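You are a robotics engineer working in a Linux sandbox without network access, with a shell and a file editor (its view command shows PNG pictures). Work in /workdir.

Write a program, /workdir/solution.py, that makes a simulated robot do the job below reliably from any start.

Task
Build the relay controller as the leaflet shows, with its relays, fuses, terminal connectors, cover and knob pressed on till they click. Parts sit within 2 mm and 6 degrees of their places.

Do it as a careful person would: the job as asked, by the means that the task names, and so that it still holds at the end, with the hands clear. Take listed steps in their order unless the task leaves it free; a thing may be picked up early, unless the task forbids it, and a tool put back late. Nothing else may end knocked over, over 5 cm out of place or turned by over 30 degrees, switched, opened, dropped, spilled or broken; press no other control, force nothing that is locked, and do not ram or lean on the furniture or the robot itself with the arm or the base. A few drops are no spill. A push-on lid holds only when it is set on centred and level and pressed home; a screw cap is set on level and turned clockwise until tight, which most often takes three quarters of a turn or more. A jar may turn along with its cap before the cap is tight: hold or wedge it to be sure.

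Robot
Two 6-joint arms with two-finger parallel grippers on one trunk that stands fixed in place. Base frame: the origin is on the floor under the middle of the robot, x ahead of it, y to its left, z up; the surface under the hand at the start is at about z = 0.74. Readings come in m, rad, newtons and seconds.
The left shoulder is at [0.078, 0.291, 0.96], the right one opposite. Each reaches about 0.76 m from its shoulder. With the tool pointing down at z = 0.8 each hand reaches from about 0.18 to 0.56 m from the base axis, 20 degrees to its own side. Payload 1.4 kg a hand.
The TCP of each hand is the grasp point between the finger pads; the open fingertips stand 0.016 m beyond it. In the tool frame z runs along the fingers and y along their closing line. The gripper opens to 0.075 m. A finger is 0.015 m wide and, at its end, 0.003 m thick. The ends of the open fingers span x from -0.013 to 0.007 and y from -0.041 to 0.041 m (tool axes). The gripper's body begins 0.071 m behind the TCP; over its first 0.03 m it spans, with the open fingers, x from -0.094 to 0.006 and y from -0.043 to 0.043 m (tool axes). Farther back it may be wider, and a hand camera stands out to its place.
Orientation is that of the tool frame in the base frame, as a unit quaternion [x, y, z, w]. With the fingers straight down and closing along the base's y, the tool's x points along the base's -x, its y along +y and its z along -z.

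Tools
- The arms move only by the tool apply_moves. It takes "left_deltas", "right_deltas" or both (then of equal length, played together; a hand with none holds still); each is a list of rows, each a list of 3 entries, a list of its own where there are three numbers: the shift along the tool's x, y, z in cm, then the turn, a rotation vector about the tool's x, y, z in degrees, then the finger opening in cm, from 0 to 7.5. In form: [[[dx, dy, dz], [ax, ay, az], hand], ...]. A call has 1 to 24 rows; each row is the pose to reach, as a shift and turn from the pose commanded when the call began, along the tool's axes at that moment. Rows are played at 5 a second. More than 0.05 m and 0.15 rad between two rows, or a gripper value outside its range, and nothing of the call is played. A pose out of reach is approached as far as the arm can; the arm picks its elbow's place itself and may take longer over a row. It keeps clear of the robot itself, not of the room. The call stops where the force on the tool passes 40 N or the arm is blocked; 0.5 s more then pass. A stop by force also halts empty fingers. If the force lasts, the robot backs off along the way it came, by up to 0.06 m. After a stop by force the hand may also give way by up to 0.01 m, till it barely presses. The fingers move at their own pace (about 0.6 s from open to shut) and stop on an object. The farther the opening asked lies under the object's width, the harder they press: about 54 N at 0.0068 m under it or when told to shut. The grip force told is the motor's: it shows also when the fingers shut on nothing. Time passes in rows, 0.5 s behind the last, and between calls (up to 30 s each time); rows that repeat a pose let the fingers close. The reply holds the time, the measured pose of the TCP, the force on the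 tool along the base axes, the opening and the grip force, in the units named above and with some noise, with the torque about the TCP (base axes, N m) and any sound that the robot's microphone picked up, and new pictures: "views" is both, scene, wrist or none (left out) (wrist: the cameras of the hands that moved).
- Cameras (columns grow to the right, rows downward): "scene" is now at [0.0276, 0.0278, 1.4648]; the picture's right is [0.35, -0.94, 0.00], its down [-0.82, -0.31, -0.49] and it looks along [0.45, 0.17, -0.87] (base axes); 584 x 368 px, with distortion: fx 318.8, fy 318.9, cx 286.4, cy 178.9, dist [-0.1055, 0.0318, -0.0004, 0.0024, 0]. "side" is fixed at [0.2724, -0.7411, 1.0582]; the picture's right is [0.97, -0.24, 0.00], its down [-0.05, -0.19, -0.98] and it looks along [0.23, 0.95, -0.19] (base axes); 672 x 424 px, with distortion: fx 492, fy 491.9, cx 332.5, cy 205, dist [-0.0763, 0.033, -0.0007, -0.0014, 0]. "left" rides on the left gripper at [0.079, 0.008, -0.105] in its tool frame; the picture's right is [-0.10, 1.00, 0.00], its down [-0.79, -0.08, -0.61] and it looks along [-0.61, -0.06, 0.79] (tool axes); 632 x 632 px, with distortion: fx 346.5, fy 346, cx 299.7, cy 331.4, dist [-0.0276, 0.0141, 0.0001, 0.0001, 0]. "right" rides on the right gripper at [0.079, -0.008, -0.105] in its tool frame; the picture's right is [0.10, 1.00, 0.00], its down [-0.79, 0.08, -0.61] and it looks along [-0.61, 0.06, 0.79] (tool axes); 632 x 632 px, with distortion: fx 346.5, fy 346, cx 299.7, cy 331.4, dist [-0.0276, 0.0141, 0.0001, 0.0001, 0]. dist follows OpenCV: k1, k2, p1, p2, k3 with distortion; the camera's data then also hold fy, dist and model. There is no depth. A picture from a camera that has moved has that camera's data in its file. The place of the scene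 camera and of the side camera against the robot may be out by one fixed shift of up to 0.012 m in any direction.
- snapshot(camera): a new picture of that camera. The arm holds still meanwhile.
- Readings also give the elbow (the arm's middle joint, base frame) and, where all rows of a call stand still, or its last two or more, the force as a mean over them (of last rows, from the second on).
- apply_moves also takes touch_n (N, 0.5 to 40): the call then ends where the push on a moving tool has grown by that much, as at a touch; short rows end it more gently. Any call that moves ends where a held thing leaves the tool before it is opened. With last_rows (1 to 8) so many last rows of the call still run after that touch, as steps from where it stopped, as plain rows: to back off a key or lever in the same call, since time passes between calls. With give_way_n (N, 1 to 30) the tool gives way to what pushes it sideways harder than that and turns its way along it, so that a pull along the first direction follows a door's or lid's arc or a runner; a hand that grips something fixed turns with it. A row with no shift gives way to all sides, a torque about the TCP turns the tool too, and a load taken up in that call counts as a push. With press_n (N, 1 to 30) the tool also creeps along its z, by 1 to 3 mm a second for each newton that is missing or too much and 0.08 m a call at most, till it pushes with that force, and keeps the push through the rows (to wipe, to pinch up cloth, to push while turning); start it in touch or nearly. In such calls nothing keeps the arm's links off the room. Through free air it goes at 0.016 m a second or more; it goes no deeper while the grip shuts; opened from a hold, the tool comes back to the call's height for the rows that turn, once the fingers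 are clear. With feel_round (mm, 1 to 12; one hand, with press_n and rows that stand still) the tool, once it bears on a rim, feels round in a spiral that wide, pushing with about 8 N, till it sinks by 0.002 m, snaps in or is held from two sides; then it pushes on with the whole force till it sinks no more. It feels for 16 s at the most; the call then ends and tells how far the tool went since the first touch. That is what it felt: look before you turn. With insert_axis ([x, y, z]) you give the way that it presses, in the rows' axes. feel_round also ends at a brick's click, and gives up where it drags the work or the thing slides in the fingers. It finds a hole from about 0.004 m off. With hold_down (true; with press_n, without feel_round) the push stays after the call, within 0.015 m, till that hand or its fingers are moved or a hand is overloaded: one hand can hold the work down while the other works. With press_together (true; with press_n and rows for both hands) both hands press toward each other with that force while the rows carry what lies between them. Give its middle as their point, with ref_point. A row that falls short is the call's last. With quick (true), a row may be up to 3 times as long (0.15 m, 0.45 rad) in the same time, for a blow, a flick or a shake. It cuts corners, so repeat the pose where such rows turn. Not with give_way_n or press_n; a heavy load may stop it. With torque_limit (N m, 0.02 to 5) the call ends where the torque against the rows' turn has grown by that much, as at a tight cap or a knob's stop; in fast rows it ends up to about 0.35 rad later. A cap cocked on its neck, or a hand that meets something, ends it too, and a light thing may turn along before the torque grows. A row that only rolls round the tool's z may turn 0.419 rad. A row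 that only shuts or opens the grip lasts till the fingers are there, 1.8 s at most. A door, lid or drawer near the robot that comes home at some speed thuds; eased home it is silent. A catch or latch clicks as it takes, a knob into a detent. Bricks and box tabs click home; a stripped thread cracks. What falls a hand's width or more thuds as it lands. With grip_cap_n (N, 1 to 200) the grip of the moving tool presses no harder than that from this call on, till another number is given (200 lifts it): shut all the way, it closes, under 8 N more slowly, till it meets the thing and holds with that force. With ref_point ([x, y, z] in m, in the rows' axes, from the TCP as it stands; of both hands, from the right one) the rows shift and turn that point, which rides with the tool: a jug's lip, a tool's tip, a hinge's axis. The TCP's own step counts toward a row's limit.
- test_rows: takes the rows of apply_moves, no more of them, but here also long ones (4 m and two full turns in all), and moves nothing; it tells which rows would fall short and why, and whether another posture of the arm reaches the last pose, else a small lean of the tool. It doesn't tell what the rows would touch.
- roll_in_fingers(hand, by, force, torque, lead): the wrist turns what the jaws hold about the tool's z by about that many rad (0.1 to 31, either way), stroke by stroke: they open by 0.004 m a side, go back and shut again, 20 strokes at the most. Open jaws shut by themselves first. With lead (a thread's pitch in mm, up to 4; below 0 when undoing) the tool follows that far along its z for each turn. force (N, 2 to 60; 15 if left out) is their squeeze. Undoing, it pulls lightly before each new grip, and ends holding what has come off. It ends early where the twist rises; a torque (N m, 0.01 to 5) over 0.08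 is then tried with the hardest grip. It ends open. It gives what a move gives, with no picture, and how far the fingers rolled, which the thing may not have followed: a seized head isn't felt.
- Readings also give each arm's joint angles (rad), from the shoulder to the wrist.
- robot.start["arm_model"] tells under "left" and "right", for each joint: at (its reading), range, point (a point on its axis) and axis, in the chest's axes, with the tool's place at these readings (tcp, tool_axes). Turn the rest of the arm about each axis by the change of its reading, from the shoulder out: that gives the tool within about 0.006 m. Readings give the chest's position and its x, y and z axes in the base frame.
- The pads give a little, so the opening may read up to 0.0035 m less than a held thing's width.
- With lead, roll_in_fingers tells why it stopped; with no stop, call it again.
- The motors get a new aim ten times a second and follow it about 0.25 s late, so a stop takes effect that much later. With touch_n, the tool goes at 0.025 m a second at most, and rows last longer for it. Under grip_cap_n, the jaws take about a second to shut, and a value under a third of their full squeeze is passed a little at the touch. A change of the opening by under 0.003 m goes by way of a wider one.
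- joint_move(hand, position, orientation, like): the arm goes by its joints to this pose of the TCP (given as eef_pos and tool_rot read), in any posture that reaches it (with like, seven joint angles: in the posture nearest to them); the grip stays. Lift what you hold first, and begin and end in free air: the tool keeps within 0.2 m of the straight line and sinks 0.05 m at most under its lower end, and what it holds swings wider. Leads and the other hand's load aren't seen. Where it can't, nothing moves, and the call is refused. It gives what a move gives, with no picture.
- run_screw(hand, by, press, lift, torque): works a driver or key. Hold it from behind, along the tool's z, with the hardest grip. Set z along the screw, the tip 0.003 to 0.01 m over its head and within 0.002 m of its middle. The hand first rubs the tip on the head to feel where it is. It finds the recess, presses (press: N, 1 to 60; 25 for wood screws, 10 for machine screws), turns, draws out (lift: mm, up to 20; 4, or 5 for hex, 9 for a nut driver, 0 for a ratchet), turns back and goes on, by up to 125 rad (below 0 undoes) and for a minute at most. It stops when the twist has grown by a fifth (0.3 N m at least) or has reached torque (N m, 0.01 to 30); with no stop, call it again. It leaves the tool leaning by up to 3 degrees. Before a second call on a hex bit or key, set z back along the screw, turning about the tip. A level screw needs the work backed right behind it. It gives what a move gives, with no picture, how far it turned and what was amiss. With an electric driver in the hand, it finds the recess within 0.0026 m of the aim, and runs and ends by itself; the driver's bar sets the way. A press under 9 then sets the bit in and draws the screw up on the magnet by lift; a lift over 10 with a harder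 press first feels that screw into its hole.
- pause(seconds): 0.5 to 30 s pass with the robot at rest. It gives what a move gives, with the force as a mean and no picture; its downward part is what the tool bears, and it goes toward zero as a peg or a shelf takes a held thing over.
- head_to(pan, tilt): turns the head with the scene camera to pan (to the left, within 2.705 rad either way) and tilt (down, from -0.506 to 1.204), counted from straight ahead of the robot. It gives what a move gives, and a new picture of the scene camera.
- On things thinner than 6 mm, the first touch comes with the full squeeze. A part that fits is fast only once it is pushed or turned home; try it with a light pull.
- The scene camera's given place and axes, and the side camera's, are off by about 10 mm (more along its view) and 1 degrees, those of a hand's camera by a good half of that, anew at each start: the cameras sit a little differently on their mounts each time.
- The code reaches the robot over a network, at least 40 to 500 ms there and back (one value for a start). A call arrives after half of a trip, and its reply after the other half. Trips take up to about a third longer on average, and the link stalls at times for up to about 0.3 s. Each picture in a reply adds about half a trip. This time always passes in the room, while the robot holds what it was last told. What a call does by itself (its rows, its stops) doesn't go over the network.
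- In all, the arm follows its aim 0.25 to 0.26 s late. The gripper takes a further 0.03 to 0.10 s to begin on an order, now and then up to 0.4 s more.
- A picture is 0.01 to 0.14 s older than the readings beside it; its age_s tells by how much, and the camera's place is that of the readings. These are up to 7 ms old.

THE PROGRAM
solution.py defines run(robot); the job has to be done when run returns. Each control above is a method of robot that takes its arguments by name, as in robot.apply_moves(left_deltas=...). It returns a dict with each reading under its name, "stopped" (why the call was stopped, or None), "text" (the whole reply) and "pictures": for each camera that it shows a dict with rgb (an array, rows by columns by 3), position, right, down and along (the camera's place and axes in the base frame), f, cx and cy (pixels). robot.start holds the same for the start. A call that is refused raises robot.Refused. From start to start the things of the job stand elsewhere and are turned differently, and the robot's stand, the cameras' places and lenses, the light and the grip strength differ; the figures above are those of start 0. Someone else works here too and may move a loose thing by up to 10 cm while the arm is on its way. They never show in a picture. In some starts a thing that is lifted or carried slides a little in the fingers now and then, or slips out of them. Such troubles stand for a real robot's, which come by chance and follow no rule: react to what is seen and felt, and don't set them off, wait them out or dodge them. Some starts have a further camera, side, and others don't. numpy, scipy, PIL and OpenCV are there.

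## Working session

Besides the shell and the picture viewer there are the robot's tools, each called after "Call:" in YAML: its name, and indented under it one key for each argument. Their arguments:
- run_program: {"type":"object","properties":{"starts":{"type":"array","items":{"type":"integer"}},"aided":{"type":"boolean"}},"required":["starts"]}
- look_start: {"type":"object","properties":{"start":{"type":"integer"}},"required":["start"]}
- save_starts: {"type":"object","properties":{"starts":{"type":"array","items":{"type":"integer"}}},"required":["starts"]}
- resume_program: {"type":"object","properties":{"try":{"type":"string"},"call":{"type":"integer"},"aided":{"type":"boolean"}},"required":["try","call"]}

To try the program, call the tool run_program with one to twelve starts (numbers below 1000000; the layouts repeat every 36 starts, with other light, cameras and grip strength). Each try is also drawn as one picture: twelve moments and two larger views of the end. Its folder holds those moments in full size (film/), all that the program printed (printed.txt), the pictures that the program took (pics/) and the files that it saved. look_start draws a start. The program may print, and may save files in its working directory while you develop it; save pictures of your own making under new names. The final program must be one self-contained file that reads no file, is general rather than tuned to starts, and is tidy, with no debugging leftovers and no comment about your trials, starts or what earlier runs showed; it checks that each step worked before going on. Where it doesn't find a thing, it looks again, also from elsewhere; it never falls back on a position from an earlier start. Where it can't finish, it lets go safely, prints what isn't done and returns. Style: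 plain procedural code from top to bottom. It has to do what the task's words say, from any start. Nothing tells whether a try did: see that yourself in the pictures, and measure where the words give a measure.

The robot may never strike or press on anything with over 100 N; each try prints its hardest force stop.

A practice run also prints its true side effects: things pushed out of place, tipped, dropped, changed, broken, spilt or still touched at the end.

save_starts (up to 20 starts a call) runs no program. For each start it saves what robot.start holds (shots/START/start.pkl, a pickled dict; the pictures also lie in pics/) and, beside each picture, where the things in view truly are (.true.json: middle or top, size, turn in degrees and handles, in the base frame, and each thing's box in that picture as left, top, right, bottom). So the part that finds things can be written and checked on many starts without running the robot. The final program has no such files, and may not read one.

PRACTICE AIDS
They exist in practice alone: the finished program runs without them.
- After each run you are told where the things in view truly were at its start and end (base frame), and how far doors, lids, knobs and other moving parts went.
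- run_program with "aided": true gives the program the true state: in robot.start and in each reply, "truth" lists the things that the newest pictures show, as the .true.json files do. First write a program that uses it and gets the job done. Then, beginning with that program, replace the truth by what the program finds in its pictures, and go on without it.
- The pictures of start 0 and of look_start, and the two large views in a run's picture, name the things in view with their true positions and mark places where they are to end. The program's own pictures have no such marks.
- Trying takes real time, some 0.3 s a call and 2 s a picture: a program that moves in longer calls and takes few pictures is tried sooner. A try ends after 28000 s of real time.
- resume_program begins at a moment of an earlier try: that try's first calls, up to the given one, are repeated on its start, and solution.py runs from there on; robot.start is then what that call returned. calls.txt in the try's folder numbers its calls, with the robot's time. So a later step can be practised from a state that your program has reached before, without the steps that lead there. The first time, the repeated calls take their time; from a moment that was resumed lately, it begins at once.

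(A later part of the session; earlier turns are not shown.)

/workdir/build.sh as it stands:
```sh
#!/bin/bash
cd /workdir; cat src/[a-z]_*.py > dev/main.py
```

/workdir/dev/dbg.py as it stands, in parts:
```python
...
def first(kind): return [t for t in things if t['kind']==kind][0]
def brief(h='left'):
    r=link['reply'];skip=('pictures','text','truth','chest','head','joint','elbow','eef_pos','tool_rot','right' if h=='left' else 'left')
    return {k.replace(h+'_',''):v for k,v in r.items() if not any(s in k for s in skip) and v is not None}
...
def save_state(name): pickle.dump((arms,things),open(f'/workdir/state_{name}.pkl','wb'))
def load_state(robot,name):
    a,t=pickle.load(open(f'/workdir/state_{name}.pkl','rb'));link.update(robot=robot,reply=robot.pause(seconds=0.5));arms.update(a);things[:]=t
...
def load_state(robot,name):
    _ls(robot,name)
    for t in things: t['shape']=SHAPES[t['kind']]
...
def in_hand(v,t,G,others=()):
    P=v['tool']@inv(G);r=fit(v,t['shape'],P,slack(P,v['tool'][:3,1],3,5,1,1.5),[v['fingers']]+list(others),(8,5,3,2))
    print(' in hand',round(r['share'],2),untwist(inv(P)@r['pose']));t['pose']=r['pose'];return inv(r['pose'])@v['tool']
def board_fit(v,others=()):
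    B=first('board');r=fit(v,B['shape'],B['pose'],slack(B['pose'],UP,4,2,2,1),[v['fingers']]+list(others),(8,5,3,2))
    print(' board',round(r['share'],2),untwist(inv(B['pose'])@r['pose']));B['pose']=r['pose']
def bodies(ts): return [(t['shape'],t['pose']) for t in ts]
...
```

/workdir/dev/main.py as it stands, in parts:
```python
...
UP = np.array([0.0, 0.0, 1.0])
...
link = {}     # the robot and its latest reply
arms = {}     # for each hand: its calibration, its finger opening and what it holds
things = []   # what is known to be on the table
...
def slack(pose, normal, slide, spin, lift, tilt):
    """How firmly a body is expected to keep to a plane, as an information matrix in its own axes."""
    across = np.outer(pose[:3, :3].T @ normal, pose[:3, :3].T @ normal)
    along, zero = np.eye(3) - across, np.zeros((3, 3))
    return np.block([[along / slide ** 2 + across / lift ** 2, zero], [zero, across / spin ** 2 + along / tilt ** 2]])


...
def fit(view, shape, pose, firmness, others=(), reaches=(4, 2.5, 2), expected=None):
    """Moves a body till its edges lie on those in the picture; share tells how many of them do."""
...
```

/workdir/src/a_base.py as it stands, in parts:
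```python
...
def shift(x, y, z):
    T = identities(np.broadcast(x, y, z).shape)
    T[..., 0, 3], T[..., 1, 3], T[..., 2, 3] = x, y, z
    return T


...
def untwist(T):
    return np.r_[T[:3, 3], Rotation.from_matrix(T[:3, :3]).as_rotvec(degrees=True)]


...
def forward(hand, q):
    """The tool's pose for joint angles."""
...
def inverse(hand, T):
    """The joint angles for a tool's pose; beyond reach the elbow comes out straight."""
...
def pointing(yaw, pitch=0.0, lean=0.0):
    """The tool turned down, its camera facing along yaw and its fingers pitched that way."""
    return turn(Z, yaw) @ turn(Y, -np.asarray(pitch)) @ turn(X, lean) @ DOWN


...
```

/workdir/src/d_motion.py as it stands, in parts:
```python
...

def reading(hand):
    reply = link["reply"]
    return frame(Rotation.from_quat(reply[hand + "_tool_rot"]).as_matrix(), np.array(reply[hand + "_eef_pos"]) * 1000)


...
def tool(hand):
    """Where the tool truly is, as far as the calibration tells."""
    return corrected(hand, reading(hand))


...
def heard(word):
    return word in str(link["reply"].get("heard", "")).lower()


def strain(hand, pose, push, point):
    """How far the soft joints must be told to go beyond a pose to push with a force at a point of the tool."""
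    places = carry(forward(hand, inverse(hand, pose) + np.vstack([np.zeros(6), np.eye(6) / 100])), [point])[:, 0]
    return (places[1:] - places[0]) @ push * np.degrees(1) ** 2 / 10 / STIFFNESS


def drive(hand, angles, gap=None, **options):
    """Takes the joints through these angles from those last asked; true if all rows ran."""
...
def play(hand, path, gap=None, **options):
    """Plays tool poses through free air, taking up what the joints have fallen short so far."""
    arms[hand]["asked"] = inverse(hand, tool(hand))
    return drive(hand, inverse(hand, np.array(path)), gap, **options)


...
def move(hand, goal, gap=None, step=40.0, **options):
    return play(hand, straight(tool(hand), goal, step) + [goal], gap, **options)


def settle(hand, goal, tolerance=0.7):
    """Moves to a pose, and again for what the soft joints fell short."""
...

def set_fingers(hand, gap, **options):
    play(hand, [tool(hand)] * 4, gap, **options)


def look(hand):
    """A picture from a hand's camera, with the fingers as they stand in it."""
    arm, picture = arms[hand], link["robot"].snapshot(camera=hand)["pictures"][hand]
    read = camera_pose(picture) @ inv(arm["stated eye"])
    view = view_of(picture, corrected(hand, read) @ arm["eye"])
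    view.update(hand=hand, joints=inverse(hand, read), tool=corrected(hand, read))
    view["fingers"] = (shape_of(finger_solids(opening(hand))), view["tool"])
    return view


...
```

Call:
resume_program:
  try: "013_start24"
  call: 253

```text
start 24: the program ran to its end; ended at 430 s after 44 calls; force stops 0; side effects: unit relay is still touched; picture: runs/016_start24/film.png
truly, at the start (base frame, m): grey controller housing middle [0.318, 0.168, 0.751], turned 3.0 degrees; green controller board middle [0.322, 0.513, 0.768], turned -93.0 degrees; blue plug-in relay middle [0.36, 0.064, 0.756], turned -28.0 degrees; blue plug-in relay middle [0.418, 0.075, 0.756], turned -72.0 degrees; blue plug-in relay middle [0.251, -0.013, 0.756], turned 126.0 degrees; blue plug-in relay middle [0.609, -0.032, 0.756], turned 130.0 degrees; yellow blade fuse middle [0.541, -0.26, 0.744], turned 22.0 degrees; red blade fuse middle [0.48, 0.041, 0.744], turned -96.0 degrees; green terminal connector middle [0.5, 0.103, 0.752], turned -106.0 degrees; green terminal connector middle [0.22, -0.269, 0.752], turned -159.0 degrees; green terminal connector middle [0.409, -0.294, 0.752], turned 49.0 degrees; orange terminal connector middle [0.532, -0.098, 0.752], turned 151.0 degrees; grey terminal connector middle [0.335, -0.323, 0.752], turned -79.0 degrees; grey controller cover middle [0.546, 0.308, 0.758], turned 99.0 degrees; black knob middle [0.371, 0.004, 0.748], turned -88.0 degrees; white parts tray middle [0.38, -0.15, 0.746], turned -90.0 degrees
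truly, at the end (base frame, m): grey controller housing middle [0.408, 0.241, 0.751], turned 89.0 degrees; green controller board middle [0.408, 0.241, 0.777], turned 89.0 degrees; blue plug-in relay middle [0.408, 0.238, 0.768], turned 88.0 degrees; blue plug-in relay middle [0.398, 0.217, 0.774], turned 88.0 degrees; blue plug-in relay middle [0.251, -0.013, 0.756], turned 126.0 degrees; blue plug-in relay middle [0.609, -0.032, 0.756], turned 130.0 degrees; yellow blade fuse middle [0.541, -0.26, 0.744], turned 22.0 degrees; red blade fuse middle [0.48, 0.041, 0.744], turned -96.0 degrees; green terminal connector middle [0.5, 0.103, 0.752], turned -106.0 degrees; green terminal connector middle [0.22, -0.269, 0.752], turned -159.0 degrees; green terminal connector middle [0.409, -0.294, 0.752], turned 49.0 degrees; orange terminal connector middle [0.532, -0.098, 0.752], turned 151.0 degrees; grey terminal connector middle [0.335, -0.323, 0.752], turned -79.0 degrees; grey controller cover middle [0.546, 0.308, 0.758], turned 99.0 degrees; black knob middle [0.371, 0.004, 0.748], turned -88.0 degrees; leaflet middle [0.747, 0.107, 0.873], turned -89.0 degrees
. ]
[-1.2 -1.2 -1.2  1.2  1.2  1.2] [-2.3 -2.5 -0.3  0.9  4.4 -0.5] [-2.6 -0.7 -1.2  0.2 -0.4 -0.2]
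[-1.2  1.2  1.2 -1.2 -1.2  1.2] [-0.2  7.4  1.4  0.2  0.3  2. ] [-0.5  2.8  4.8 -0.9 -0.1 -0.2]
[ 0.8  0.8 -0.8  0.8  0.8  0.8] [ 1.5  4.   1.7 -1.4  3.9  3.1] [-0.4  1.5  3.3 -0.4 -0.4 -0.2]
[ 1.2  1.2  1.2 -1.2  1.2 -1.2] [-1.1  9.5 -2.   2.2  5.2 -3.7] [-2.3  2.1  5.1 -0.9 -0.6  0.2]
[ 1.2  1.2  1.2  1.2 -1.2 -1.2] [ 2.2  7.1  3.7  0.8  2.5 -0.5] [ 0.2  4.9  5.6 -1.2 -0.3  0.3]
[-0.8 -0.8  0.8  0.8 -0.8  0.8] [-1.8 -2.9  5.7 -0.1  0.8 -0.1] [-1.5  2.8  0.5 -0.3 -0.1 -0.2]
[ 1.2 -1.2  1.2  1.2 -1.2 -1.2] [-0.  -0.6 -0.   5.   0.7 -3.2] [-0.3  2.2 -0.3 -0.4 -0.1  0.3]
[ 1.2  1.2  1.2 -1.2  1.2 -1.2] [ 1.   7.7 -0.3  1.4  6.  -4. ] [-1.3  2.8  4.8 -0.9 -0.6  0.5]
[-0.8  0.8 -0.8 -0.8  0.8  0.8] [-2.6  7.1 -3.1 -0.2  3.2 -0.9] [-2.5 -0.6  3.2 -0.4 -0.3 -0.2]
[1.2 1.2 1.2 1.2 1.2 1.2] [0.6 8.9 2.7 2.1 7.2 1.9] [-2.1  4.8  6.6 -1.3 -0.8 -0.1]
[1.2 1.2 1.2 1.2 1.2 1.2] [1.3 7.5 3.4 1.9 6.5 1. ] [-1.5  5.   6.  -1.2 -0.7  0. ]
[1.2 1.2 1.2 1.2 1.2 1.2] [ 0.8  6.3 -0.2  3.5  6.8 -0.2] [-1.7  3.   4.  -0.9 -0.7  0.1]
[1.2 1.2 1.2 1.2 1.2 1.2] [ 2.   9.  -1.   6.3  4.7  0. ] [-0.5  4.5  5.2 -1.4 -0.6  0.2]
[1.2 1.2 1.2 1.2 1.2 1.2] [ 0.1  4.2  3.7 -0.8  4.5 -2.4] [-1.5  3.4  4.1 -0.7 -0.5  0.2]
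[1.2 1.2 1.2 1.2 1.2 1.2] [ 1.   5.8 -0.2  7.   3.3 -0.1] [-0.7  4.3  3.5 -1.2 -0.4  0.1]
[1.2 1.2 1.2 1.2 1.2 1.2] [ 0.8  2.8  7.5  2.3  3.3 -0.3] [-0.9  6.8  4.5 -1.2 -0.4  0.1]
[1.2 1.2 1.2 1.2 1.2 1.2] [3.4 1.2 4.3 4.6 5.9 2.3] [-0.   5.3  2.8 -1.  -0.6  0.1]
(0, 0, -3) [-1.2  1.9  1.3 -0.3 -0.2 -0.2] [-0.27, 0.25, 5.08] [0.06, 0.02, 0.02]
(0, 0, -8) [-1.8  2.   1.9 -0.3 -0.3 -0. ] [-1.47, 0.19, 8.97] [0.07, 0.01, 0.01]
(0, 0, -14) [-1.8  1.9  2.7 -0.7 -0.5  0.1] [-0.63, 0.31, 14.2] [0.05, -0.07, -0.01]
(1.5, 0, -14) [-1.9  1.5  2.6 -0.4 -0.5 -0. ] [-1.6, 0.49, 15.09] [0.04, 0.03, 0.01]
(-1.5, 0, -14) [-1.7  3.7  2.7 -0.9 -0.4  0.1] [0.63, 0.22, 14.13] [0.02, -0.16, 0.02]
(0, 1.5, -14) [-3.1  1.5  2.6 -0.6 -0.6 -0.2] [-0.78, -0.14, 14.79] [-0.03, -0.04, 0.01]
(0, -1.5, -14) [-0.8  2.   2.5 -0.4 -0.1 -0. ] [-0.48, 1.11, 13.69] [0.12, -0.03, 0.01]
(0, 0, -20) [-1.7  2.1  3.4 -0.6 -0.4 -0.2] [0.02, 0.92, 20.01] [0.04, -0.09, 0.02]
(0, 0, -14) [-1.4  1.9  2.7 -0.3 -0.2 -0. ] [-1.2, 0.57, 13.91] [0.01, -0.05, 0.0]
(0, 0, -8) [-1.2  1.5  2.1 -0.3 -0.1 -0.2] [-1.27, 0.56, 8.05] [0.04, -0.03, -0.02]
(0, 0, -3) [-1.8  0.9  1.3 -0.2  0.1 -0.2] [0.66, 0.38, 4.01] [0.05, 0.04, 0.05]
```

```bash
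cd /workdir; cut -c1-220 $(ls -d runs/*/ | tail -1)printed.txt | head -22
```

```text
 in hand 0.93 [-0.9  0.1  0.9 -0.  -0.7 -0.1]
 board 0.71 [-0.6  0.7 -0.3 -0.1  0.1 -0. ]
[ 0.8  0.8  0.8 -0.8 -0.8 -0.8] [ 1.2  6.5 -2.9  2.3 -1.1 -2.1] [ 0.9  1.   2.6 -0.6  0.1  0.3]
[-1.2 -1.2 -1.2  1.2  1.2  1.2] [-1.1  1.3 -4.7  2.4  5.2  2.3] [-2.1 -2.2 -0.6  0.1 -0.5 -0.3]
[1.2 1.2 1.2 1.2 1.2 1.2] [ 2.1  8.7 -1.2  2.6  4.3  0.2] [-0.2  2.7  4.9 -1.  -0.5  0.2]
[ 0.8  0.8 -0.8  0.8  0.8 -0.8] [ 1.6  6.9 -1.9 -0.4  5.5 -1.7] [-0.7  0.6  3.7 -0.4 -0.6  0.3]
[-1.2  1.2  1.2 -1.2  1.2  1.2] [-2.5  6.6  3.2 -3.6  3.8 -0.1] [-2.8  2.   5.2 -0.6 -0.4 -0.2]
[ 1.2 -1.2 -1.2  1.2 -1.2  1.2] [ 1.5  1.7 -6.8  4.4  1.1  1.7] [ 0.7 -2.2 -1.4  0.1 -0.1 -0. ]
[-0.8 -0.8 -0.8 -0.8 -0.8 -0.8] [-1.8  1.5 -2.3  0.1 -0.6 -1.5] [-0.8 -1.1 -0.   0.1  0.1 -0. ]
[-1.2 -1.2 -1.2  1.2  1.2  1.2] [-2.3 -2.5 -0.3  0.9  4.4 -0.5] [-2.6 -0.7 -1.2  0.2 -0.4 -0.2]
[-1.2  1.2  1.2 -1.2 -1.2  1.2] [-0.2  7.4  1.4  0.2  0.3  2. ] [-0.5  2.8  4.8 -0.9 -0.1 -0.2]
[ 0.8  0.8 -0.8  0.8  0.8  0.8] [ 1.5  4.   1.7 -1.4  3.9  3.1] [-0.4  1.5  3.3 -0.4 -0.4 -0.2]
[ 1.2  1.2  1.2 -1.2  1.2 -1.2] [-1.1  9.5 -2.   2.2  5.2 -3.7] [-2.3  2.1  5.1 -0.9 -0.6  0.2]
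[ 1.2  1.2  1.2  1.2 -1.2 -1.2] [ 2.2  7.1  3.7  0.8  2.5 -0.5] [ 0.2  4.9  5.6 -1.2 -0.3  0.3]
[-0.8 -0.8  0.8  0.8 -0.8  0.8] [-1.8 -2.9  5.7 -0.1  0.8 -0.1] [-1.5  2.8  0.5 -0.3 -0.1 -0.2]
[ 1.2 -1.2  1.2  1.2 -1.2 -1.2] [-0.  -0.6 -0.   5.   0.7 -3.2] [-0.3  2.2 -0.3 -0.4 -0.1  0.3]
[ 1.2  1.2  1.2 -1.2  1.2 -1.2] [ 1.   7.7 -0.3  1.4  6.  -4. ] [-1.3  2.8  4.8 -0.9 -0.6  0.5]
[-0.8  0.8 -0.8 -0.8  0.8  0.8] [-2.6  7.1 -3.1 -0.2  3.2 -0.9] [-2.5 -0.6  3.2 -0.4 -0.3 -0.2]
[1.2 1.2 1.2 1.2 1.2 1.2] [0.6 8.9 2.7 2.1 7.2 1.9] [-2.1  4.8  6.6 -1.3 -0.8 -0.1]
[1.2 1.2 1.2 1.2 1.2 1.2] [1.3 7.5 3.4 1.9 6.5 1. ] [-1.5  5.   6.  -1.2 -0.7  0. ]
[1.2 1.2 1.2 1.2 1.2 1.2] [ 0.8  6.3 -0.2  3.5  6.8 -0.2] [-1.7  3.   4.  -0.9 -0.7  0.1]
[1.2 1.2 1.2 1.2 1.2 1.2] [ 2.   9.  -1.   6.3  4.7  0. ] [-0.5  4.5  5.2 -1.4 -0.6  0.2]
```

```bash
cd /workdir; cat > solution.py <<'E'
import sys; sys.path.insert(0,'/workdir/dev')
from dbg import *
def run(robot):
    load_state(robot,'d');h='left'
    T=shift(0,0,30)@tool(h);settle(h,T,1);q=inverse(h,T);arms[h]['asked']=inverse(h,tool(h))
    def show(tag): print(tag,np.round((inverse(h,tool(h))-q)*100).astype(int),untwist(inv(T)@tool(h))[:3])
    d=np.array([1,-1,-1,1,1,1])*1.2
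    for k in range(5): drive(h,[q+d]*3+[q+d*s for s in np.linspace(1,0,13)[1:]]+[q]*2);show('slow')
    for k in range(3): drive(h,[q]*3);show('still')
    for k in range(2): link['reply']=robot.pause(seconds=1);show('pause')
    for k in range(4):
        drive(h,[q+d*s*(-1)**i for i,s in enumerate(np.linspace(.7,0,12))]+[q]*2);show('dither')
    for k in range(1,9): drive(h,[q-d*k/12]*2);show(f'creep {k}')
E
```

```text
(no output)
```

Call:
resume_program:
  try: "013_start24"
  call: 253

```text
start 24: the program ran to its end; ended at 416 s after 25 calls; force stops 0; side effects: unit relay is still touched; picture: runs/017_start24/film.png
truly, at the start (base frame, m): grey controller housing middle [0.318, 0.168, 0.751], turned 3.0 degrees; green controller board middle [0.322, 0.513, 0.768], turned -93.0 degrees; blue plug-in relay middle [0.36, 0.064, 0.756], turned -28.0 degrees; blue plug-in relay middle [0.418, 0.075, 0.756], turned -72.0 degrees; blue plug-in relay middle [0.251, -0.013, 0.756], turned 126.0 degrees; blue plug-in relay middle [0.609, -0.032, 0.756], turned 130.0 degrees; yellow blade fuse middle [0.541, -0.26, 0.744], turned 22.0 degrees; red blade fuse middle [0.48, 0.041, 0.744], turned -96.0 degrees; green terminal connector middle [0.5, 0.103, 0.752], turned -106.0 degrees; green terminal connector middle [0.22, -0.269, 0.752], turned -159.0 degrees; green terminal connector middle [0.409, -0.294, 0.752], turned 49.0 degrees; orange terminal connector middle [0.532, -0.098, 0.752], turned 151.0 degrees; grey terminal connector middle [0.335, -0.323, 0.752], turned -79.0 degrees; grey controller cover middle [0.546, 0.308, 0.758], turned 99.0 degrees; black knob middle [0.371, 0.004, 0.748], turned -88.0 degrees; white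 parts tray middle [0.38, -0.15, 0.746], turned -90.0 degrees
truly, at the end (base frame, m): grey controller housing middle [0.408, 0.24, 0.751], turned 88.0 degrees; green controller board middle [0.408, 0.24, 0.777], turned 88.0 degrees; blue plug-in relay middle [0.408, 0.237, 0.768], turned 88.0 degrees; blue plug-in relay middle [0.404, 0.216, 0.809], turned 88.0 degrees; blue plug-in relay middle [0.251, -0.013, 0.756], turned 126.0 degrees; blue plug-in relay middle [0.609, -0.032, 0.756], turned 130.0 degrees; yellow blade fuse middle [0.541, -0.26, 0.744], turned 22.0 degrees; red blade fuse middle [0.48, 0.041, 0.744], turned -96.0 degrees; green terminal connector middle [0.5, 0.103, 0.752], turned -106.0 degrees; green terminal connector middle [0.22, -0.269, 0.752], turned -159.0 degrees; green terminal connector middle [0.409, -0.294, 0.752], turned 49.0 degrees; orange terminal connector middle [0.532, -0.098, 0.752], turned 151.0 degrees; grey terminal connector middle [0.335, -0.323, 0.752], turned -79.0 degrees; grey controller cover middle [0.546, 0.308, 0.758], turned 99.0 degrees; black knob middle [0.371, 0.004, 0.748], turned -88.0 degrees; leaflet middle [0.747, 0.107, 0.873], turned -89.0 degrees
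slow [ 36 -54 -28  49  20  13] [ 1.7 -0.6 -4. ]
slow [ 17 -81   8  16  14  19] [ 0.7 -0.6 -4.3]
slow [ 19 -68 -11  29   5   5] [ 1.1 -0.8 -4.2]
slow [ 19 -85  -2  31  14  -4] [ 0.8 -0.5 -4.9]
slow [ 27 -82  15  -6  15  13] [ 1.3 -0.9 -4. ]
still [ 27 -82  15  -6  15  13] [ 1.3 -0.9 -4. ]
still [ 31 -78   7   7  23  17] [ 1.3 -0.8 -4.1]
still [ 29 -77   8   5  23  15] [ 1.2 -0.8 -4. ]
pause [ 29 -77   8   5  23  15] [ 1.2 -0.8 -4. ]
pause [ 29 -78  12   2  23  15] [ 1.2 -0.7 -3.9]
dither [  8 -33  21  -8 -30   1] [ 1.4  0.5 -1.3]
dither [  7 -58  35   3 -30   0] [ 1.3  1.2 -2.2]
dither [ 19 -66   0  25  -4  -4] [ 1.3 -0.2 -3.8]
dither [ 14 -39  25 -14 -22   7] [ 1.5  0.3 -1.4]
creep 1 [ -2 -40  25  -3 -31  -1] [ 0.8  0.6 -1.6]
creep 2 [ -5 -40  27 -13 -22  -3] [ 0.4  0.3 -1.4]
creep 3 [ -3 -41  26 -11 -22  -2] [ 0.5  0.3 -1.5]
creep 4 [ -7 -27  61 -36 -32  -7] [0.4 1.8 0.5]
creep 5 [-38 -27  68 -36 -58 -22] [-0.8  2.1  0.6]
creep 6 [-41 -12  72 -47 -66 -25] [-0.7  2.2  1.5]
creep 7 [-41 -12  72 -47 -66 -25] [-0.7  2.2  1.5]
creep 8 [-54  -8  90 -68 -67 -37] [-1.5  2.6  2.4]
```

```bash
cd /workdir; python3 - <<'E'
s=open('src/d_motion.py').read()
old=s[s.index('def set_fingers'):s.index('def look')]
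new='''def glide(hand, goal, heights):
    """Comes down on a pose by stages, each joint from one side, so that friction and play do not spoil the aim."""
    for height in heights:
        here = inverse(hand, tool(hand))
        there = inverse(hand, shift(0, 0, height) @ goal) + min(height, 35) * GLIDE_SLOPE
        count = int(min(norm(forward(hand, there)[:3, 3] - tool(hand)[:3, 3]) / 2, 7)) + 2
        if not play(hand, forward(hand, np.r_[np.linspace(here, there, count + 1)[1:], [there]])):
            return False
    return True


def bear(hand, pose, push, point, rows=5):
    """Goes evenly to a pose at which a point of the tool pushes with a force."""
    aim = inverse(hand, pose) + strain(hand, pose, push, point)
    return drive(hand, np.r_[np.linspace(arms[hand]["asked"], aim, rows + 1)[1:], [aim] * 2])


def set_fingers(hand, gap, **options):
    play(hand, [tool(hand)] * 4, gap, **options)


'''
s=s.replace(old,new).replace('def reading(hand)','GLIDE_SLOPE = np.array([0.04, 0, 0, 0, 0.05, 0.06])   # degrees per mm of height\n\n\ndef reading(hand)')
open('src/d_motion.py','w').write(s)
E
./build.sh
cat >> dev/dbg.py <<'E'
def hover(h,t,G,seat,seated,top):
    B=first('board');goal=lambda:B['pose']@shift(0,0,top)@seat@G
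    glide(h,goal(),(32,18));v=look(h);G=in_hand(v,t,G,bodies(seated+[B]));board_fit(v,bodies(seated+[t]))
    glide(h,goal(),(9,4,0));return G
def rel(h,G,seat): return untwist(inv(first('board')['pose']@seat)@tool(h)@inv(G))
def probe(h,t,G,seat,seated,top,off,forces=(3,6)):
    B=first('board');G=hover(h,t,G,shift(*off,0)@seat,seated,top);a=rel(h,G,seat);q0=arms[h]['asked'];P=forward(h,q0);up=B['pose'][:3,2];out=[]
    for F in forces:
        bear(h,shift(*(-4*up))@P,-F*up,inv(G)[:3,3]);out.append(rel(h,G,seat)[:3])
        if heard('snap'): out.append(f'SNAP at {F}');break
    print(off,'hover',a,'->',*out,brief()['mean force'])
    sn=heard('snap');bear(h,shift(*(-5*up))@P,0*up,inv(G)[:3,3])
    if not sn: bear(h,shift(*(10*up))@P,0*up,inv(G)[:3,3]);print('      lifted',rel(h,G,seat)[:3],brief()['mean force'])
    return G,sn
def release(h,t,seat,seated,gap):
    B=first('board');set_fingers(h,gap);move(h,shift(0,0,25)@tool(h));v=look(h);t['pose']=B['pose']@seat;board_fit(v,bodies(seated+[t]))
    P=B['pose']@seat;r=fit(v,t['shape'],P,slack(P,UP,2,3,4,3),[v['fingers']]+bodies(seated+[B]),(8,5,3,2));print('seated',round(r['share'],2),untwist(inv(P)@r['pose']),link['reply']['clock'])
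E
cat > solution.py <<'E'
import sys; sys.path.insert(0,'/workdir/dev')
from dbg import *
def run(robot):
    load_state(robot,'d');h='left';B=first('board');H=first('housing');t=things[-1];seated=[H,things[-2]];seat=shift(-24,0,1)
    G=shift(0,0,20+16)@pointing(0)
    if (inv(B['pose'])@tool(h)@inv(G))[0,0]<0: G=shift(0,0,20+16)@pointing(180)
    print(untwist(inv(tool(h))@forward(h,inverse(h,tool(h))+GLIDE_SLOPE*10*[1,0,0,0,0,0])),untwist(inv(tool(h))@forward(h,inverse(h,tool(h))+GLIDE_SLOPE*10*[0,0,0,0,1,0])))
    move(h,shift(0,0,30)@tool(h))
    for off in((3,0),(2,0),(1,0),(-1,0),(-2,0),(-3,0),(0,3),(0,2),(0,1),(0,-1),(0,-2),(0,-3)):
        G,sn=probe(h,t,G,seat,seated,7.5,off)
        if sn: break
    if not sn: probe(h,t,G,seat,seated,7.5,(0,0),(3,6,9,12,15,18,21,24,28))
    release(h,t,seat,seated,42);save_state('e')
E
```

```text
(no output)
```

Call:
resume_program:
  try: "013_start24"
  call: 253

```text
start 24: the program ran to its end; ended at 649 s after 142 calls; force stops 0; side effects: none; picture: runs/018_start24/film.png
truly, at the start (base frame, m): grey controller housing middle [0.318, 0.168, 0.751], turned 3.0 degrees; green controller board middle [0.322, 0.513, 0.768], turned -93.0 degrees; blue plug-in relay middle [0.36, 0.064, 0.756], turned -28.0 degrees; blue plug-in relay middle [0.418, 0.075, 0.756], turned -72.0 degrees; blue plug-in relay middle [0.251, -0.013, 0.756], turned 126.0 degrees; blue plug-in relay middle [0.609, -0.032, 0.756], turned 130.0 degrees; yellow blade fuse middle [0.541, -0.26, 0.744], turned 22.0 degrees; red blade fuse middle [0.48, 0.041, 0.744], turned -96.0 degrees; green terminal connector middle [0.5, 0.103, 0.752], turned -106.0 degrees; green terminal connector middle [0.22, -0.269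, 0.752], turned -159.0 degrees; green terminal connector middle [0.409, -0.294, 0.752], turned 49.0 degrees; orange terminal connector middle [0.532, -0.098, 0.752], turned 151.0 degrees; grey terminal connector middle [0.335, -0.323, 0.752], turned -79.0 degrees; grey controller cover middle [0.546, 0.308, 0.758], turned 99.0 degrees; black knob middle [0.371, 0.004, 0.748], turned -88.0 degrees; white parts tray middle [0.38, -0.15, 0.746], turned -90.0 degrees
truly, at the end (base frame, m): grey controller housing middle [0.407, 0.24, 0.751], turned 88.0 degrees; green controller board middle [0.407, 0.24, 0.777], turned 88.0 degrees; blue plug-in relay middle [0.407, 0.237, 0.768], turned 88.0 degrees; blue plug-in relay middle [0.407, 0.22, 0.774], turned 88.0 degrees; blue plug-in relay middle [0.251, -0.013, 0.756], turned 126.0 degrees; blue plug-in relay middle [0.609, -0.032, 0.756], turned 130.0 degrees; yellow blade fuse middle [0.541, -0.26, 0.744], turned 22.0 degrees; red blade fuse middle [0.48, 0.041, 0.744], turned -96.0 degrees; green terminal connector middle [0.5, 0.103, 0.752], turned -106.0 degrees; green terminal connector middle [0.22, -0.269, 0.752], turned -159.0 degrees; green terminal connector middle [0.409, -0.294, 0.752], turned 49.0 degrees; orange terminal connector middle [0.532, -0.098, 0.752], turned 151.0 degrees; grey terminal connector middle [0.335, -0.323, 0.752], turned -79.0 degrees; grey controller cover middle [0.546, 0.308, 0.758], turned 99.0 degrees; black knob middle [0.371, 0.004, 0.748], turned -88.0 degrees; leaflet middle [0.747, 0.107, 0.873], turned -89.0 degrees
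1]
(-1, 0) hover [-1.  -0.3  7.2  0.2 -0.   0.2] -> [-1.7  0.5  4.5] [-0.8 -0.   4. ] [0.85, -0.05, 8.15]
      lifted [-1.6  2.3 12.3] [1.23, -0.29, -1.42]
 in hand 0.93 [ 0.1 -0.  -0.1 -0.   0.   0.1]
 board 0.72 [-0.2  0.  -0.  -0.  -0.   0. ]
(-2, 0) hover [-1.7 -1.8  8.8 -0.3  0.2  0.1] -> [-0.9 -0.2  4.7] [-1.1  0.1  4.3] [0.14, 0.26, 5.67]
      lifted [-1.7 -0.8 14.3] [1.1, -0.41, -1.61]
 in hand 0.91 [ 0.  -0.  -0.1  0.  -0.  -0.1]
 board 0.72 [-0.5 -0.  -0.1  0.   0.  -0. ]
(-3, 0) hover [-3.9 -0.8  9.3 -0.1  0.5 -0.2] -> [-3.5 -0.8  8.3] [-3.8 -0.5  8. ] [-1.51, 0.78, 9.78]
      lifted [-4.9  2.2 13. ] [0.91, 0.21, -1.19]
 in hand 0.94 [-0.1  0.1  0.1  0.1  0.1  0.1]
 board 0.73 [ 0.2  0.1 -0.1  0.   0.1  0. ]
(0, 3) hover [ 0.3  1.1  8.1 -0.1 -0.1 -0.2] -> [0.9 0.8 4.5] [1.5 1.3 3.5] [-0.12, 0.21, 7.18]
      lifted [-0.6  2.8 12.1] [0.19, 0.45, -1.66]
 in hand 0.91 [ 0.1 -0.1 -0.2 -0.2  0.  -0. ]
 board 0.69 [-0.8  1.3  0.2 -0.  -0.  -0.5]
(0, 2) hover [ 0.5  1.   8.1 -0.1 -0.2 -0.2] -> [1.  1.8 4.6] [1.4 1.8 4.2] [0.15, 0.36, 7.57]
      lifted [ 0.3  1.4 14.1] [0.24, -0.01, -0.82]
 in hand 0.91 [-0.1  0.1  0.2  0.1 -0.1  0.2]
 board 0.68 [ 0.8 -0.4  0.1  0.   0.1  0.2]
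(0, 1) hover [ 0.1  2.7  6.5  0.4 -0.2 -0.2] -> [0.7 0.3 4.3] [1.9 0.1 3.5] [-1.82, 0.35, 6.59]
      lifted [ 0.1  2.3 12.9] [0.16, -0.19, -1.42]
 in hand 0.88 [ 0. -0. -0. -0. -0. -0.]
 board 0.68 [-1.   0.7 -0.2  0.  -0.1 -0.3]
(0, -1) hover [-0.4 -1.3  8.1 -0.2 -0.1  0. ] -> [0.4 0.1 4.8] [0.8 0.1 4.4] [-0.22, 0.43, 8.54]
      lifted [-0.9  0.8 12.4] [1.08, -0.08, -1.04]
 in hand 0.88 [-0.   0.  -0.   0.1  0.  -0.1]
 board 0.67 [ 0.4  0.   0.2 -0.   0.   0.1]
(0, -2) hover [ 0.7 -1.9  7.7  0.   0.3 -0.2] -> [ 1.  -1.6  5. ] [ 1.1 -1.2  4.4] [-1.37, 0.39, 7.54]
      lifted [ 0.3 -0.4 11.9] [0.3, -0.07, -1.58]
 in hand 0.88 [-0.   0.   0.1  0.  -0.   0.1]
 board 0.67 [ 0.6 -0.5 -0.3 -0.  -0.1  0.1]
(0, -3) hover [-0.1 -2.1  7.5  0.3  0.1  0.1] -> [ 1.  -4.   5.2] [ 1.5 -3.9  4.8] [0.98, -0.4, 7.56]
      lifted [ 0.2 -4.3 12.4] [0.03, 0.08, -0.74]
 in hand 0.92 [ 0.  -0.1 -0.1 -0.   0.1  0.1]
 board 0.69 [-1.2  0.1  0.7 -0.1  0.1 -0.2]
(0, 0) hover [ 0.1  0.   8.  -0.1  0.1  0.1] -> [1.  1.2 4.4] [1.8 1.3 3.9] [2.1 1.4 3.4] [2.  1.4 3. ] [2.  1.5 2.6] [1.9 1.8 2.3] [1.8 2.1 1.9] [2.8 2.6 1.2] [ 2.8  5.3 -0.4] [-0.28, 0.56, 25.68]
      lifted [-0.5  1.4 12.1] [0.18, -0.04, -0.7]
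 board 0.74 [ 0.4 -0.1 -0.1  0.   0.   0.2]
seated 0.18 [ 1.6  0.1 -2.1  0.3  2.2  0.1] 649.0
```

```bash
cd /workdir; cut -c1-220 $(ls -d runs/*/ | tail -1)printed.txt | grep -v 'in hand\| board'
```

```text
[ 2.4  0.5  0.  -0.   0.   0.4] [-1.5 -0.1  0.4  0.  -0.5 -0. ]
(3, 0) hover [ 3.1  1.   6.5  0.2 -0.   0.1] -> [ 3.7 -0.1  4.8] [4.  0.4 3.8] [-0.37, 0.24, 7.24]
      lifted [ 3.4  2.2 12.6] [0.54, -0.39, -1.25]
(2, 0) hover [ 2.5 -0.9  7.9  0.1 -0.1 -0.1] -> [ 3.2 -0.5  4.6] [ 3.3 -0.4  4.1] [-0.28, 0.17, 8.62]
      lifted [ 2.4  1.8 13.3] [1.0, -0.21, -0.93]
(1, 0) hover [ 0.5  3.1  5.8  0.7  0.  -0.1] -> [0.9 3.1 4.7] [0.4 3.3 4. ] [-0.66, 0.2, 8.67]
      lifted [ 0.5  2.7 11.3] [-0.27, -0.2, -1.02]
(-1, 0) hover [-1.  -0.3  7.2  0.2 -0.   0.2] -> [-1.7  0.5  4.5] [-0.8 -0.   4. ] [0.85, -0.05, 8.15]
      lifted [-1.6  2.3 12.3] [1.23, -0.29, -1.42]
(-2, 0) hover [-1.7 -1.8  8.8 -0.3  0.2  0.1] -> [-0.9 -0.2  4.7] [-1.1  0.1  4.3] [0.14, 0.26, 5.67]
      lifted [-1.7 -0.8 14.3] [1.1, -0.41, -1.61]
(-3, 0) hover [-3.9 -0.8  9.3 -0.1  0.5 -0.2] -> [-3.5 -0.8  8.3] [-3.8 -0.5  8. ] [-1.51, 0.78, 9.78]
      lifted [-4.9  2.2 13. ] [0.91, 0.21, -1.19]
(0, 3) hover [ 0.3  1.1  8.1 -0.1 -0.1 -0.2] -> [0.9 0.8 4.5] [1.5 1.3 3.5] [-0.12, 0.21, 7.18]
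      lifted [-0.6  2.8 12.1] [0.19, 0.45, -1.66]
(0, 2) hover [ 0.5  1.   8.1 -0.1 -0.2 -0.2] -> [1.  1.8 4.6] [1.4 1.8 4.2] [0.15, 0.36, 7.57]
      lifted [ 0.3  1.4 14.1] [0.24, -0.01, -0.82]
(0, 1) hover [ 0.1  2.7  6.5  0.4 -0.2 -0.2] -> [0.7 0.3 4.3] [1.9 0.1 3.5] [-1.82, 0.35, 6.59]
      lifted [ 0.1  2.3 12.9] [0.16, -0.19, -1.42]
(0, -1) hover [-0.4 -1.3  8.1 -0.2 -0.1  0. ] -> [0.4 0.1 4.8] [0.8 0.1 4.4] [-0.22, 0.43, 8.54]
      lifted [-0.9  0.8 12.4] [1.08, -0.08, -1.04]
(0, -2) hover [ 0.7 -1.9  7.7  0.   0.3 -0.2] -> [ 1.  -1.6  5. ] [ 1.1 -1.2  4.4] [-1.37, 0.39, 7.54]
      lifted [ 0.3 -0.4 11.9] [0.3, -0.07, -1.58]
(0, -3) hover [-0.1 -2.1  7.5  0.3  0.1  0.1] -> [ 1.  -4.   5.2] [ 1.5 -3.9  4.8] [0.98, -0.4, 7.56]
      lifted [ 0.2 -4.3 12.4] [0.03, 0.08, -0.74]
(0, 0) hover [ 0.1  0.   8.  -0.1  0.1  0.1] -> [1.  1.2 4.4] [1.8 1.3 3.9] [2.1 1.4 3.4] [2.  1.4 3. ] [2.  1.5 2.6] [1.9 1.8 2.3] [1.8 2.1 1.9] [2.8 2.6 1.2] [ 2.8  5.3 -0.4] [-0.28, 0.56, 25.68]
      lifted [-0.5  1.4 12.1] [0.18, -0.04, -0.7]
seated 0.18 [ 1.6  0.1 -2.1  0.3  2.2  0.1] 649.0
```

```bash
cd /workdir; ls -la --time-style=full-iso runs/008_start0 runs/008_start24 runs/007_start14 runs/007_start30 | grep 'calls\|printed'; for r in 008_start0 008_start24 007_start14 007_start30; do tail -1 runs/$r/calls.txt; ls -la --time-style=full-iso runs/$r/pics | sed -n '4p;$p' | cut -c30-; done; ls runs/018_start24/pics | grep png | tr '\n' ' '
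python3 - <<'E'
import cv2,glob,numpy as np
f=sorted(glob.glob('/workdir/runs/018_start24/pics/*left.png'))
ims=[]
for p in (f[3],f[-1]):
    im=cv2.imread(p)[60:330,190:420].astype(np.float32)
    im=np.clip((im/110)**0.8*255,0,255).astype(np.uint8);ims.append(cv2.resize(im,None,fx=4,fy=4,interpolation=cv2.INTER_CUBIC))
cv2.imwrite('/workdir/v.png',np.hstack(ims))
E
```

```text
-rw-r--r--  1 agent agent      3677 1970-01-01 00:00:00.000000000 +0000 calls.txt
-rw-r--r--  1 agent agent      1586 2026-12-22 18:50:24.335519681 +0000 printed.txt
-rw-r--r--  1 agent agent      3709 1970-01-01 00:00:00.000000000 +0000 calls.txt
-rw-r--r--  1 agent agent       715 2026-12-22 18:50:23.078649266 +0000 printed.txt
-rw-r--r--  1 agent agent      984 1970-01-01 00:00:00.000000000 +0000 calls.txt
-rw-r--r--  1 agent agent        0 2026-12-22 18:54:44.497370635 +0000 printed.txt
-rw-r--r--  1 agent agent      520 1970-01-01 00:00:00.000000000 +0000 calls.txt
-rw-r--r--  1 agent agent        0 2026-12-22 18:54:45.125589627 +0000 printed.txt
49 73.9 s snapshot
76 1970-01-01 00:00:00.000000000 +0000 000_left.json
77 1970-01-01 00:00:00.000000000 +0000 061_side.png
26 34.0 s snapshot
76 1970-01-01 00:00:00.000000000 +0000 000_left.json
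80 1970-01-01 00:00:00.000000000 +0000 031_right.png
171 238.0 s snapshot
75 1970-01-01 00:00:00.000000000 +0000 000_left.json
24 1970-01-01 00:00:00.000000000 +0000 199_left.png
172 237.4 s snapshot
76 1970-01-01 00:00:00.000000000 +0000 000_left.json
94 1970-01-01 00:00:00.000000000 +0000 199_left.png
299_left.png 304_left.png 315_left.png 326_left.png 337_left.png 348_left.png 358_left.png 369_left.png 380_left.png 391_left.png 401_left.png 412_left.png 423_left.png 433_left.png 451_left.png 
```

View /workdir/v.png

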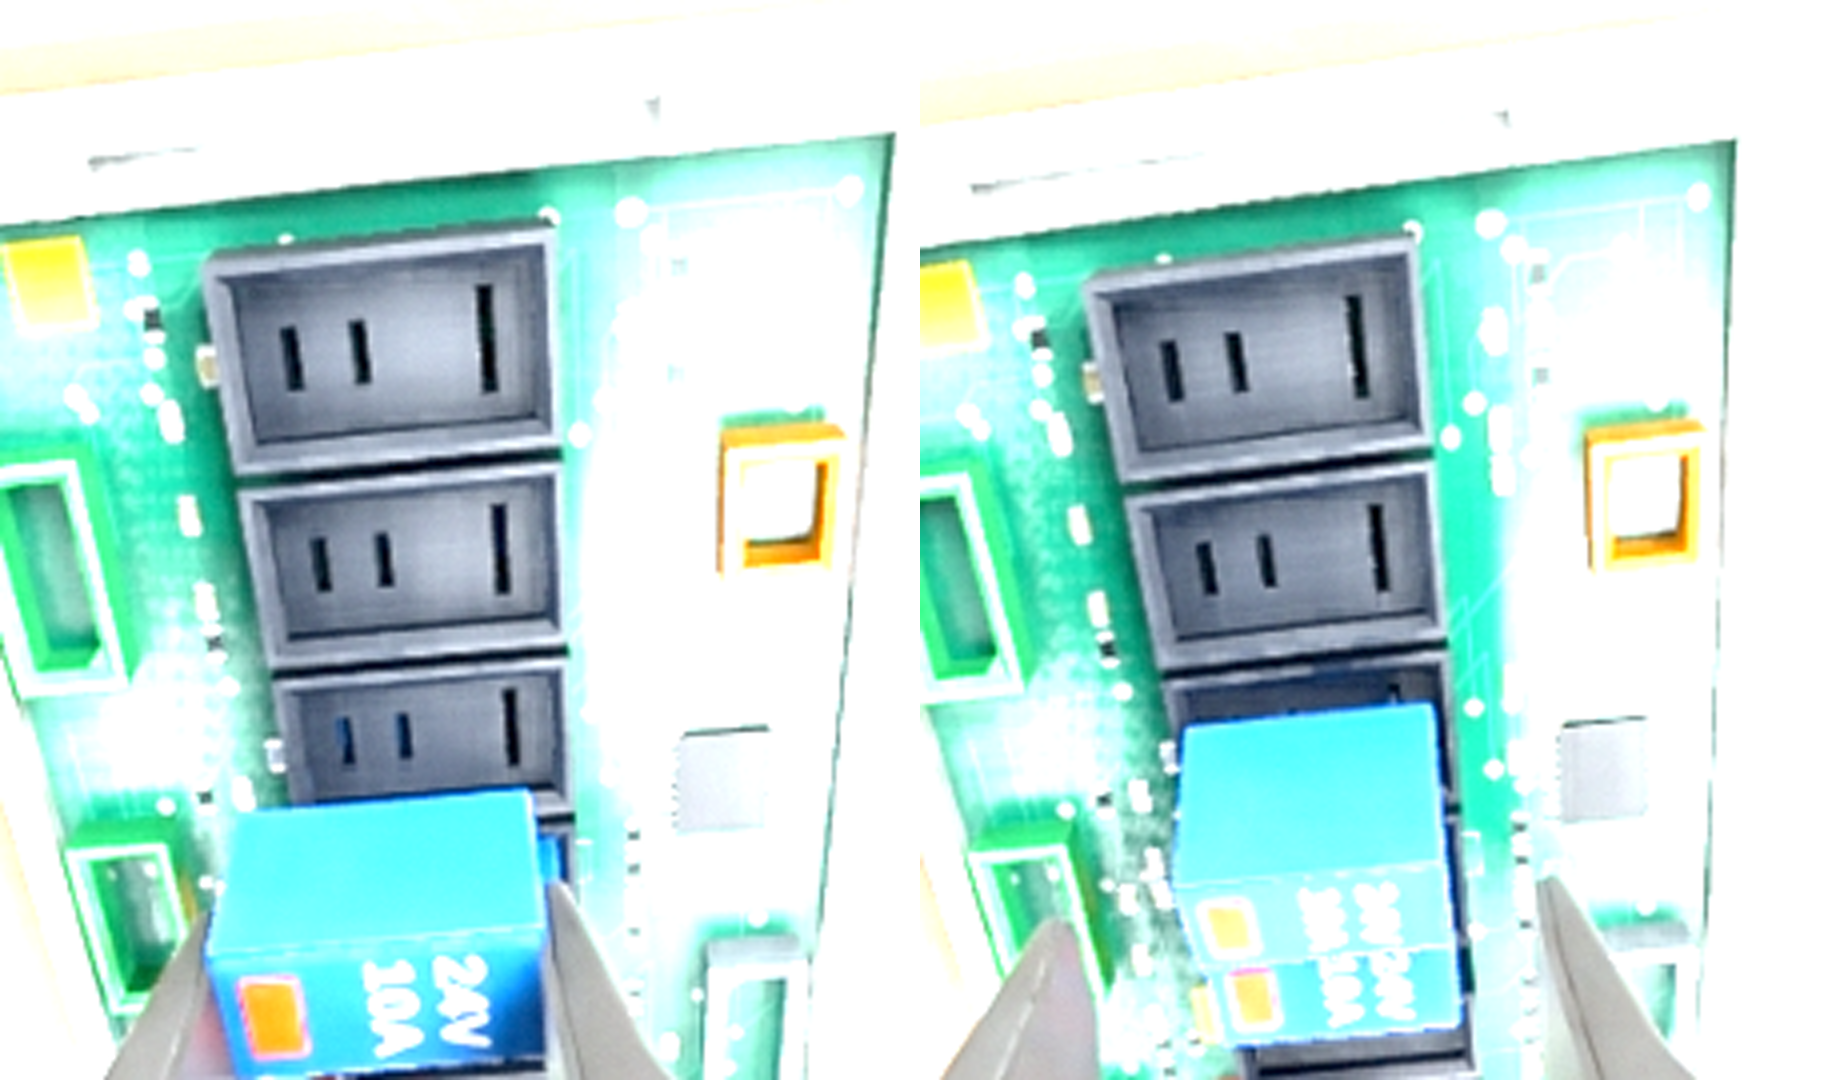

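```bash
cd /workdir; grep '31[5-8]\.' runs/013_start24/calls.txt; cat > solution.py <<'E'
import sys; sys.path.insert(0,'/workdir/dev')
from dbg import *
def run(robot):
    load_state(robot,'d');h='left';B=first('board');H=first('housing');t=things[-1];seated=[H];seat=shift(-3,0,1)
    G=shift(0,0,20+16)@pointing(0)
    if (inv(B['pose'])@tool(h)@inv(G))[0,0]<0: G=shift(0,0,20+16)@pointing(180)
    pt=inv(G)[:3,3];P=tool(h);arms[h]['asked']=inverse(h,P)+strain(h,P,-np.array(brief()['mean force']),pt)
    R=B['pose'][:3,:3]
    def see():
        v=look(h);Q=v['tool']@inv(G);r=fit(v,t['shape'],Q,slack(Q,v['tool'][:3,1],3,5,1,1.5),[v['fingers'],(B['shape'],B['pose'])],(8,5,3,2))
        b=fit(v,B['shape'],B['pose'],slack(B['pose'],UP,4,2,2,1),[v['fingers'],(t['shape'],r['pose'])],(8,5,3,2));return untwist(inv(b['pose']@seat)@r['pose'])
    print(see(),rel(h,G,seat))
    for F in((0,0,-6),(0,0,-2),(0,2.5,-2),(0,-2.5,-2),(2.5,0,-2),(-2.5,0,-2),(0,0,1),(0,0,2.5),(0,0,4),(0,0,0),(0,0,-2),(0,0,-4),(0,0,-6),(0,0,-8),(0,0,-10),(0,0,-12)):
        bear(h,P,R@np.array(F),pt,3);print(F,see(),rel(h,G,seat)[:3],brief()['mean force'],heard('snap'))
E
```

```text
220 315.9 s apply_moves
221 317.1 s apply_moves
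222 318.2 s apply_moves
```

Call:
resume_program:
  try: "013_start24"
  call: 221

```text
start 24: the program ran to its end; ended at 357 s after 34 calls; force stops 0; side effects: unit relay is still touched; picture: runs/019_start24/film.png
truly, at the start (base frame, m): grey controller housing middle [0.318, 0.168, 0.751], turned 3.0 degrees; green controller board middle [0.322, 0.513, 0.768], turned -93.0 degrees; blue plug-in relay middle [0.36, 0.064, 0.756], turned -28.0 degrees; blue plug-in relay middle [0.418, 0.075, 0.756], turned -72.0 degrees; blue plug-in relay middle [0.251, -0.013, 0.756], turned 126.0 degrees; blue plug-in relay middle [0.609, -0.032, 0.756], turned 130.0 degrees; yellow blade fuse middle [0.541, -0.26, 0.744], turned 22.0 degrees; red blade fuse middle [0.48, 0.041, 0.744], turned -96.0 degrees; green terminal connector middle [0.5, 0.103, 0.752], turned -106.0 degrees; green terminal connector middle [0.22, -0.269, 0.752], turned -159.0 degrees; green terminal connector middle [0.409, -0.294, 0.752], turned 49.0 degrees; orange terminal connector middle [0.532, -0.098, 0.752], turned 151.0 degrees; grey terminal connector middle [0.335, -0.323, 0.752], turned -79.0 degrees; grey controller cover middle [0.546, 0.308, 0.758], turned 99.0 degrees; black knob middle [0.371, 0.004, 0.748], turned -88.0 degrees; white parts tray middle [0.38, -0.15, 0.746], turned -90.0 degrees
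truly, at the end (base frame, m): grey controller housing middle [0.416, 0.234, 0.751], turned 88.0 degrees; green controller board middle [0.416, 0.234, 0.777], turned 88.0 degrees; blue plug-in relay middle [0.415, 0.232, 0.77], turned 88.0 degrees; blue plug-in relay middle [0.418, 0.075, 0.756], turned -72.0 degrees; blue plug-in relay middle [0.251, -0.013, 0.756], turned 126.0 degrees; blue plug-in relay middle [0.609, -0.032, 0.756], turned 130.0 degrees; yellow blade fuse middle [0.541, -0.26, 0.744], turned 22.0 degrees; red blade fuse middle [0.48, 0.041, 0.744], turned -96.0 degrees; green terminal connector middle [0.5, 0.103, 0.752], turned -106.0 degrees; green terminal connector middle [0.22, -0.269, 0.752], turned -159.0 degrees; green terminal connector middle [0.409, -0.294, 0.752], turned 49.0 degrees; orange terminal connector middle [0.532, -0.098, 0.752], turned 151.0 degrees; grey terminal connector middle [0.335, -0.323, 0.752], turned -79.0 degrees; grey controller cover middle [0.546, 0.308, 0.758], turned 99.0 degrees; black knob middle [0.371, 0.004, 0.748], turned -88.0 degrees; leaflet middle [0.747, 0.107, 0.873], turned -89.0 degrees
[ 0.7 -0.1  1.4 -1.4 -0.5 -0.1] [ 0.7 -0.2 -1.9 -0.5  0.9 -0.2]
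(0, 0, -6) [ 0.3  0.2  2.1 -0.2  0.1  0.1] [ 0.8  0.  -1.6] [1.38, 0.78, 6.7] False
(0, 0, -2) [ 0.3  0.2  2.1 -0.2  0.3 -0. ] [ 0.  -0.3 -1. ] [-1.34, 0.76, 4.97] False
(0, 2.5, -2) [ 0.2  0.3  2.3  0.2  0.7 -0. ] [ 0.   2.5 -1.1] [2.97, 0.47, 4.46] False
(0, -2.5, -2) [  0.5 -16.   -0.9  -2.9   1.7   0.3] [ -0.8 -15.9  -0.5] [-2.79, 0.7, 2.64] False
(2.5, 0, -2) [  0.6 -12.8   3.   -1.4  -1.3  -0.1] [  2.6 -14.6  -1.1] [2.13, -1.09, 2.72] False
(-2.5, 0, -2) [-10.4  -6.9   3.    2.3   4.4   1.2] [-8.8 -8.6 -0.2] [-0.09, 0.47, 0.69] False
(0, 0, 1) [-4.9 -6.7  2.1 -0.3  1.   1.2] [-5.6 -8.8 -0.4] [0.6, -0.28, -0.32] False
(0, 0, 2.5) [-6.2 -7.   2.7  0.5  0.5  0.9] [-6.  -8.5 -0.2] [-1.46, -0.25, -1.6] False
(0, 0, 4) [-5.6 -7.1  4.1  1.   0.7  0.7] [-6.1 -8.7  1. ] [1.43, 0.06, -1.76] False
(0, 0, 0) [-4.5 -6.2  1.3 -1.9  0.9  1.8] [-4.2 -7.2 -0.7] [0.77, -0.2, 0.84] False
(0, 0, -2) [-4.6 -6.1  1.4 -1.7  1.1  1.9] [-4.4 -7.2 -0.9] [1.5, 0.04, 2.79] False
(0, 0, -4) [-4.7 -6.1  1.5 -1.8  1.1  2. ] [-4.6 -6.6 -0.9] [-0.48, 0.06, 4.51] False
(0, 0, -6) [-4.6 -6.1  1.2 -1.8  1.1  1.9] [-4.2 -6.8 -1.3] [0.47, -0.21, 7.81] False
(0, 0, -8) [-4.7 -5.1  2.  -2.7  1.4  0.3] [-3.6 -6.9 -1.3] [0.98, -0.29, 9.11] False
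(0, 0, -10) [-4.7 -5.   1.9 -2.   1.1  0.3] [-4.  -6.7 -1.6] [0.32, -0.64, 10.49] False
(0, 0, -12) [-4.6 -5.1  2.4 -2.   1.5  0.5] [-3.8 -6.6 -2.4] [1.32, -0.35, 11.59] False
```

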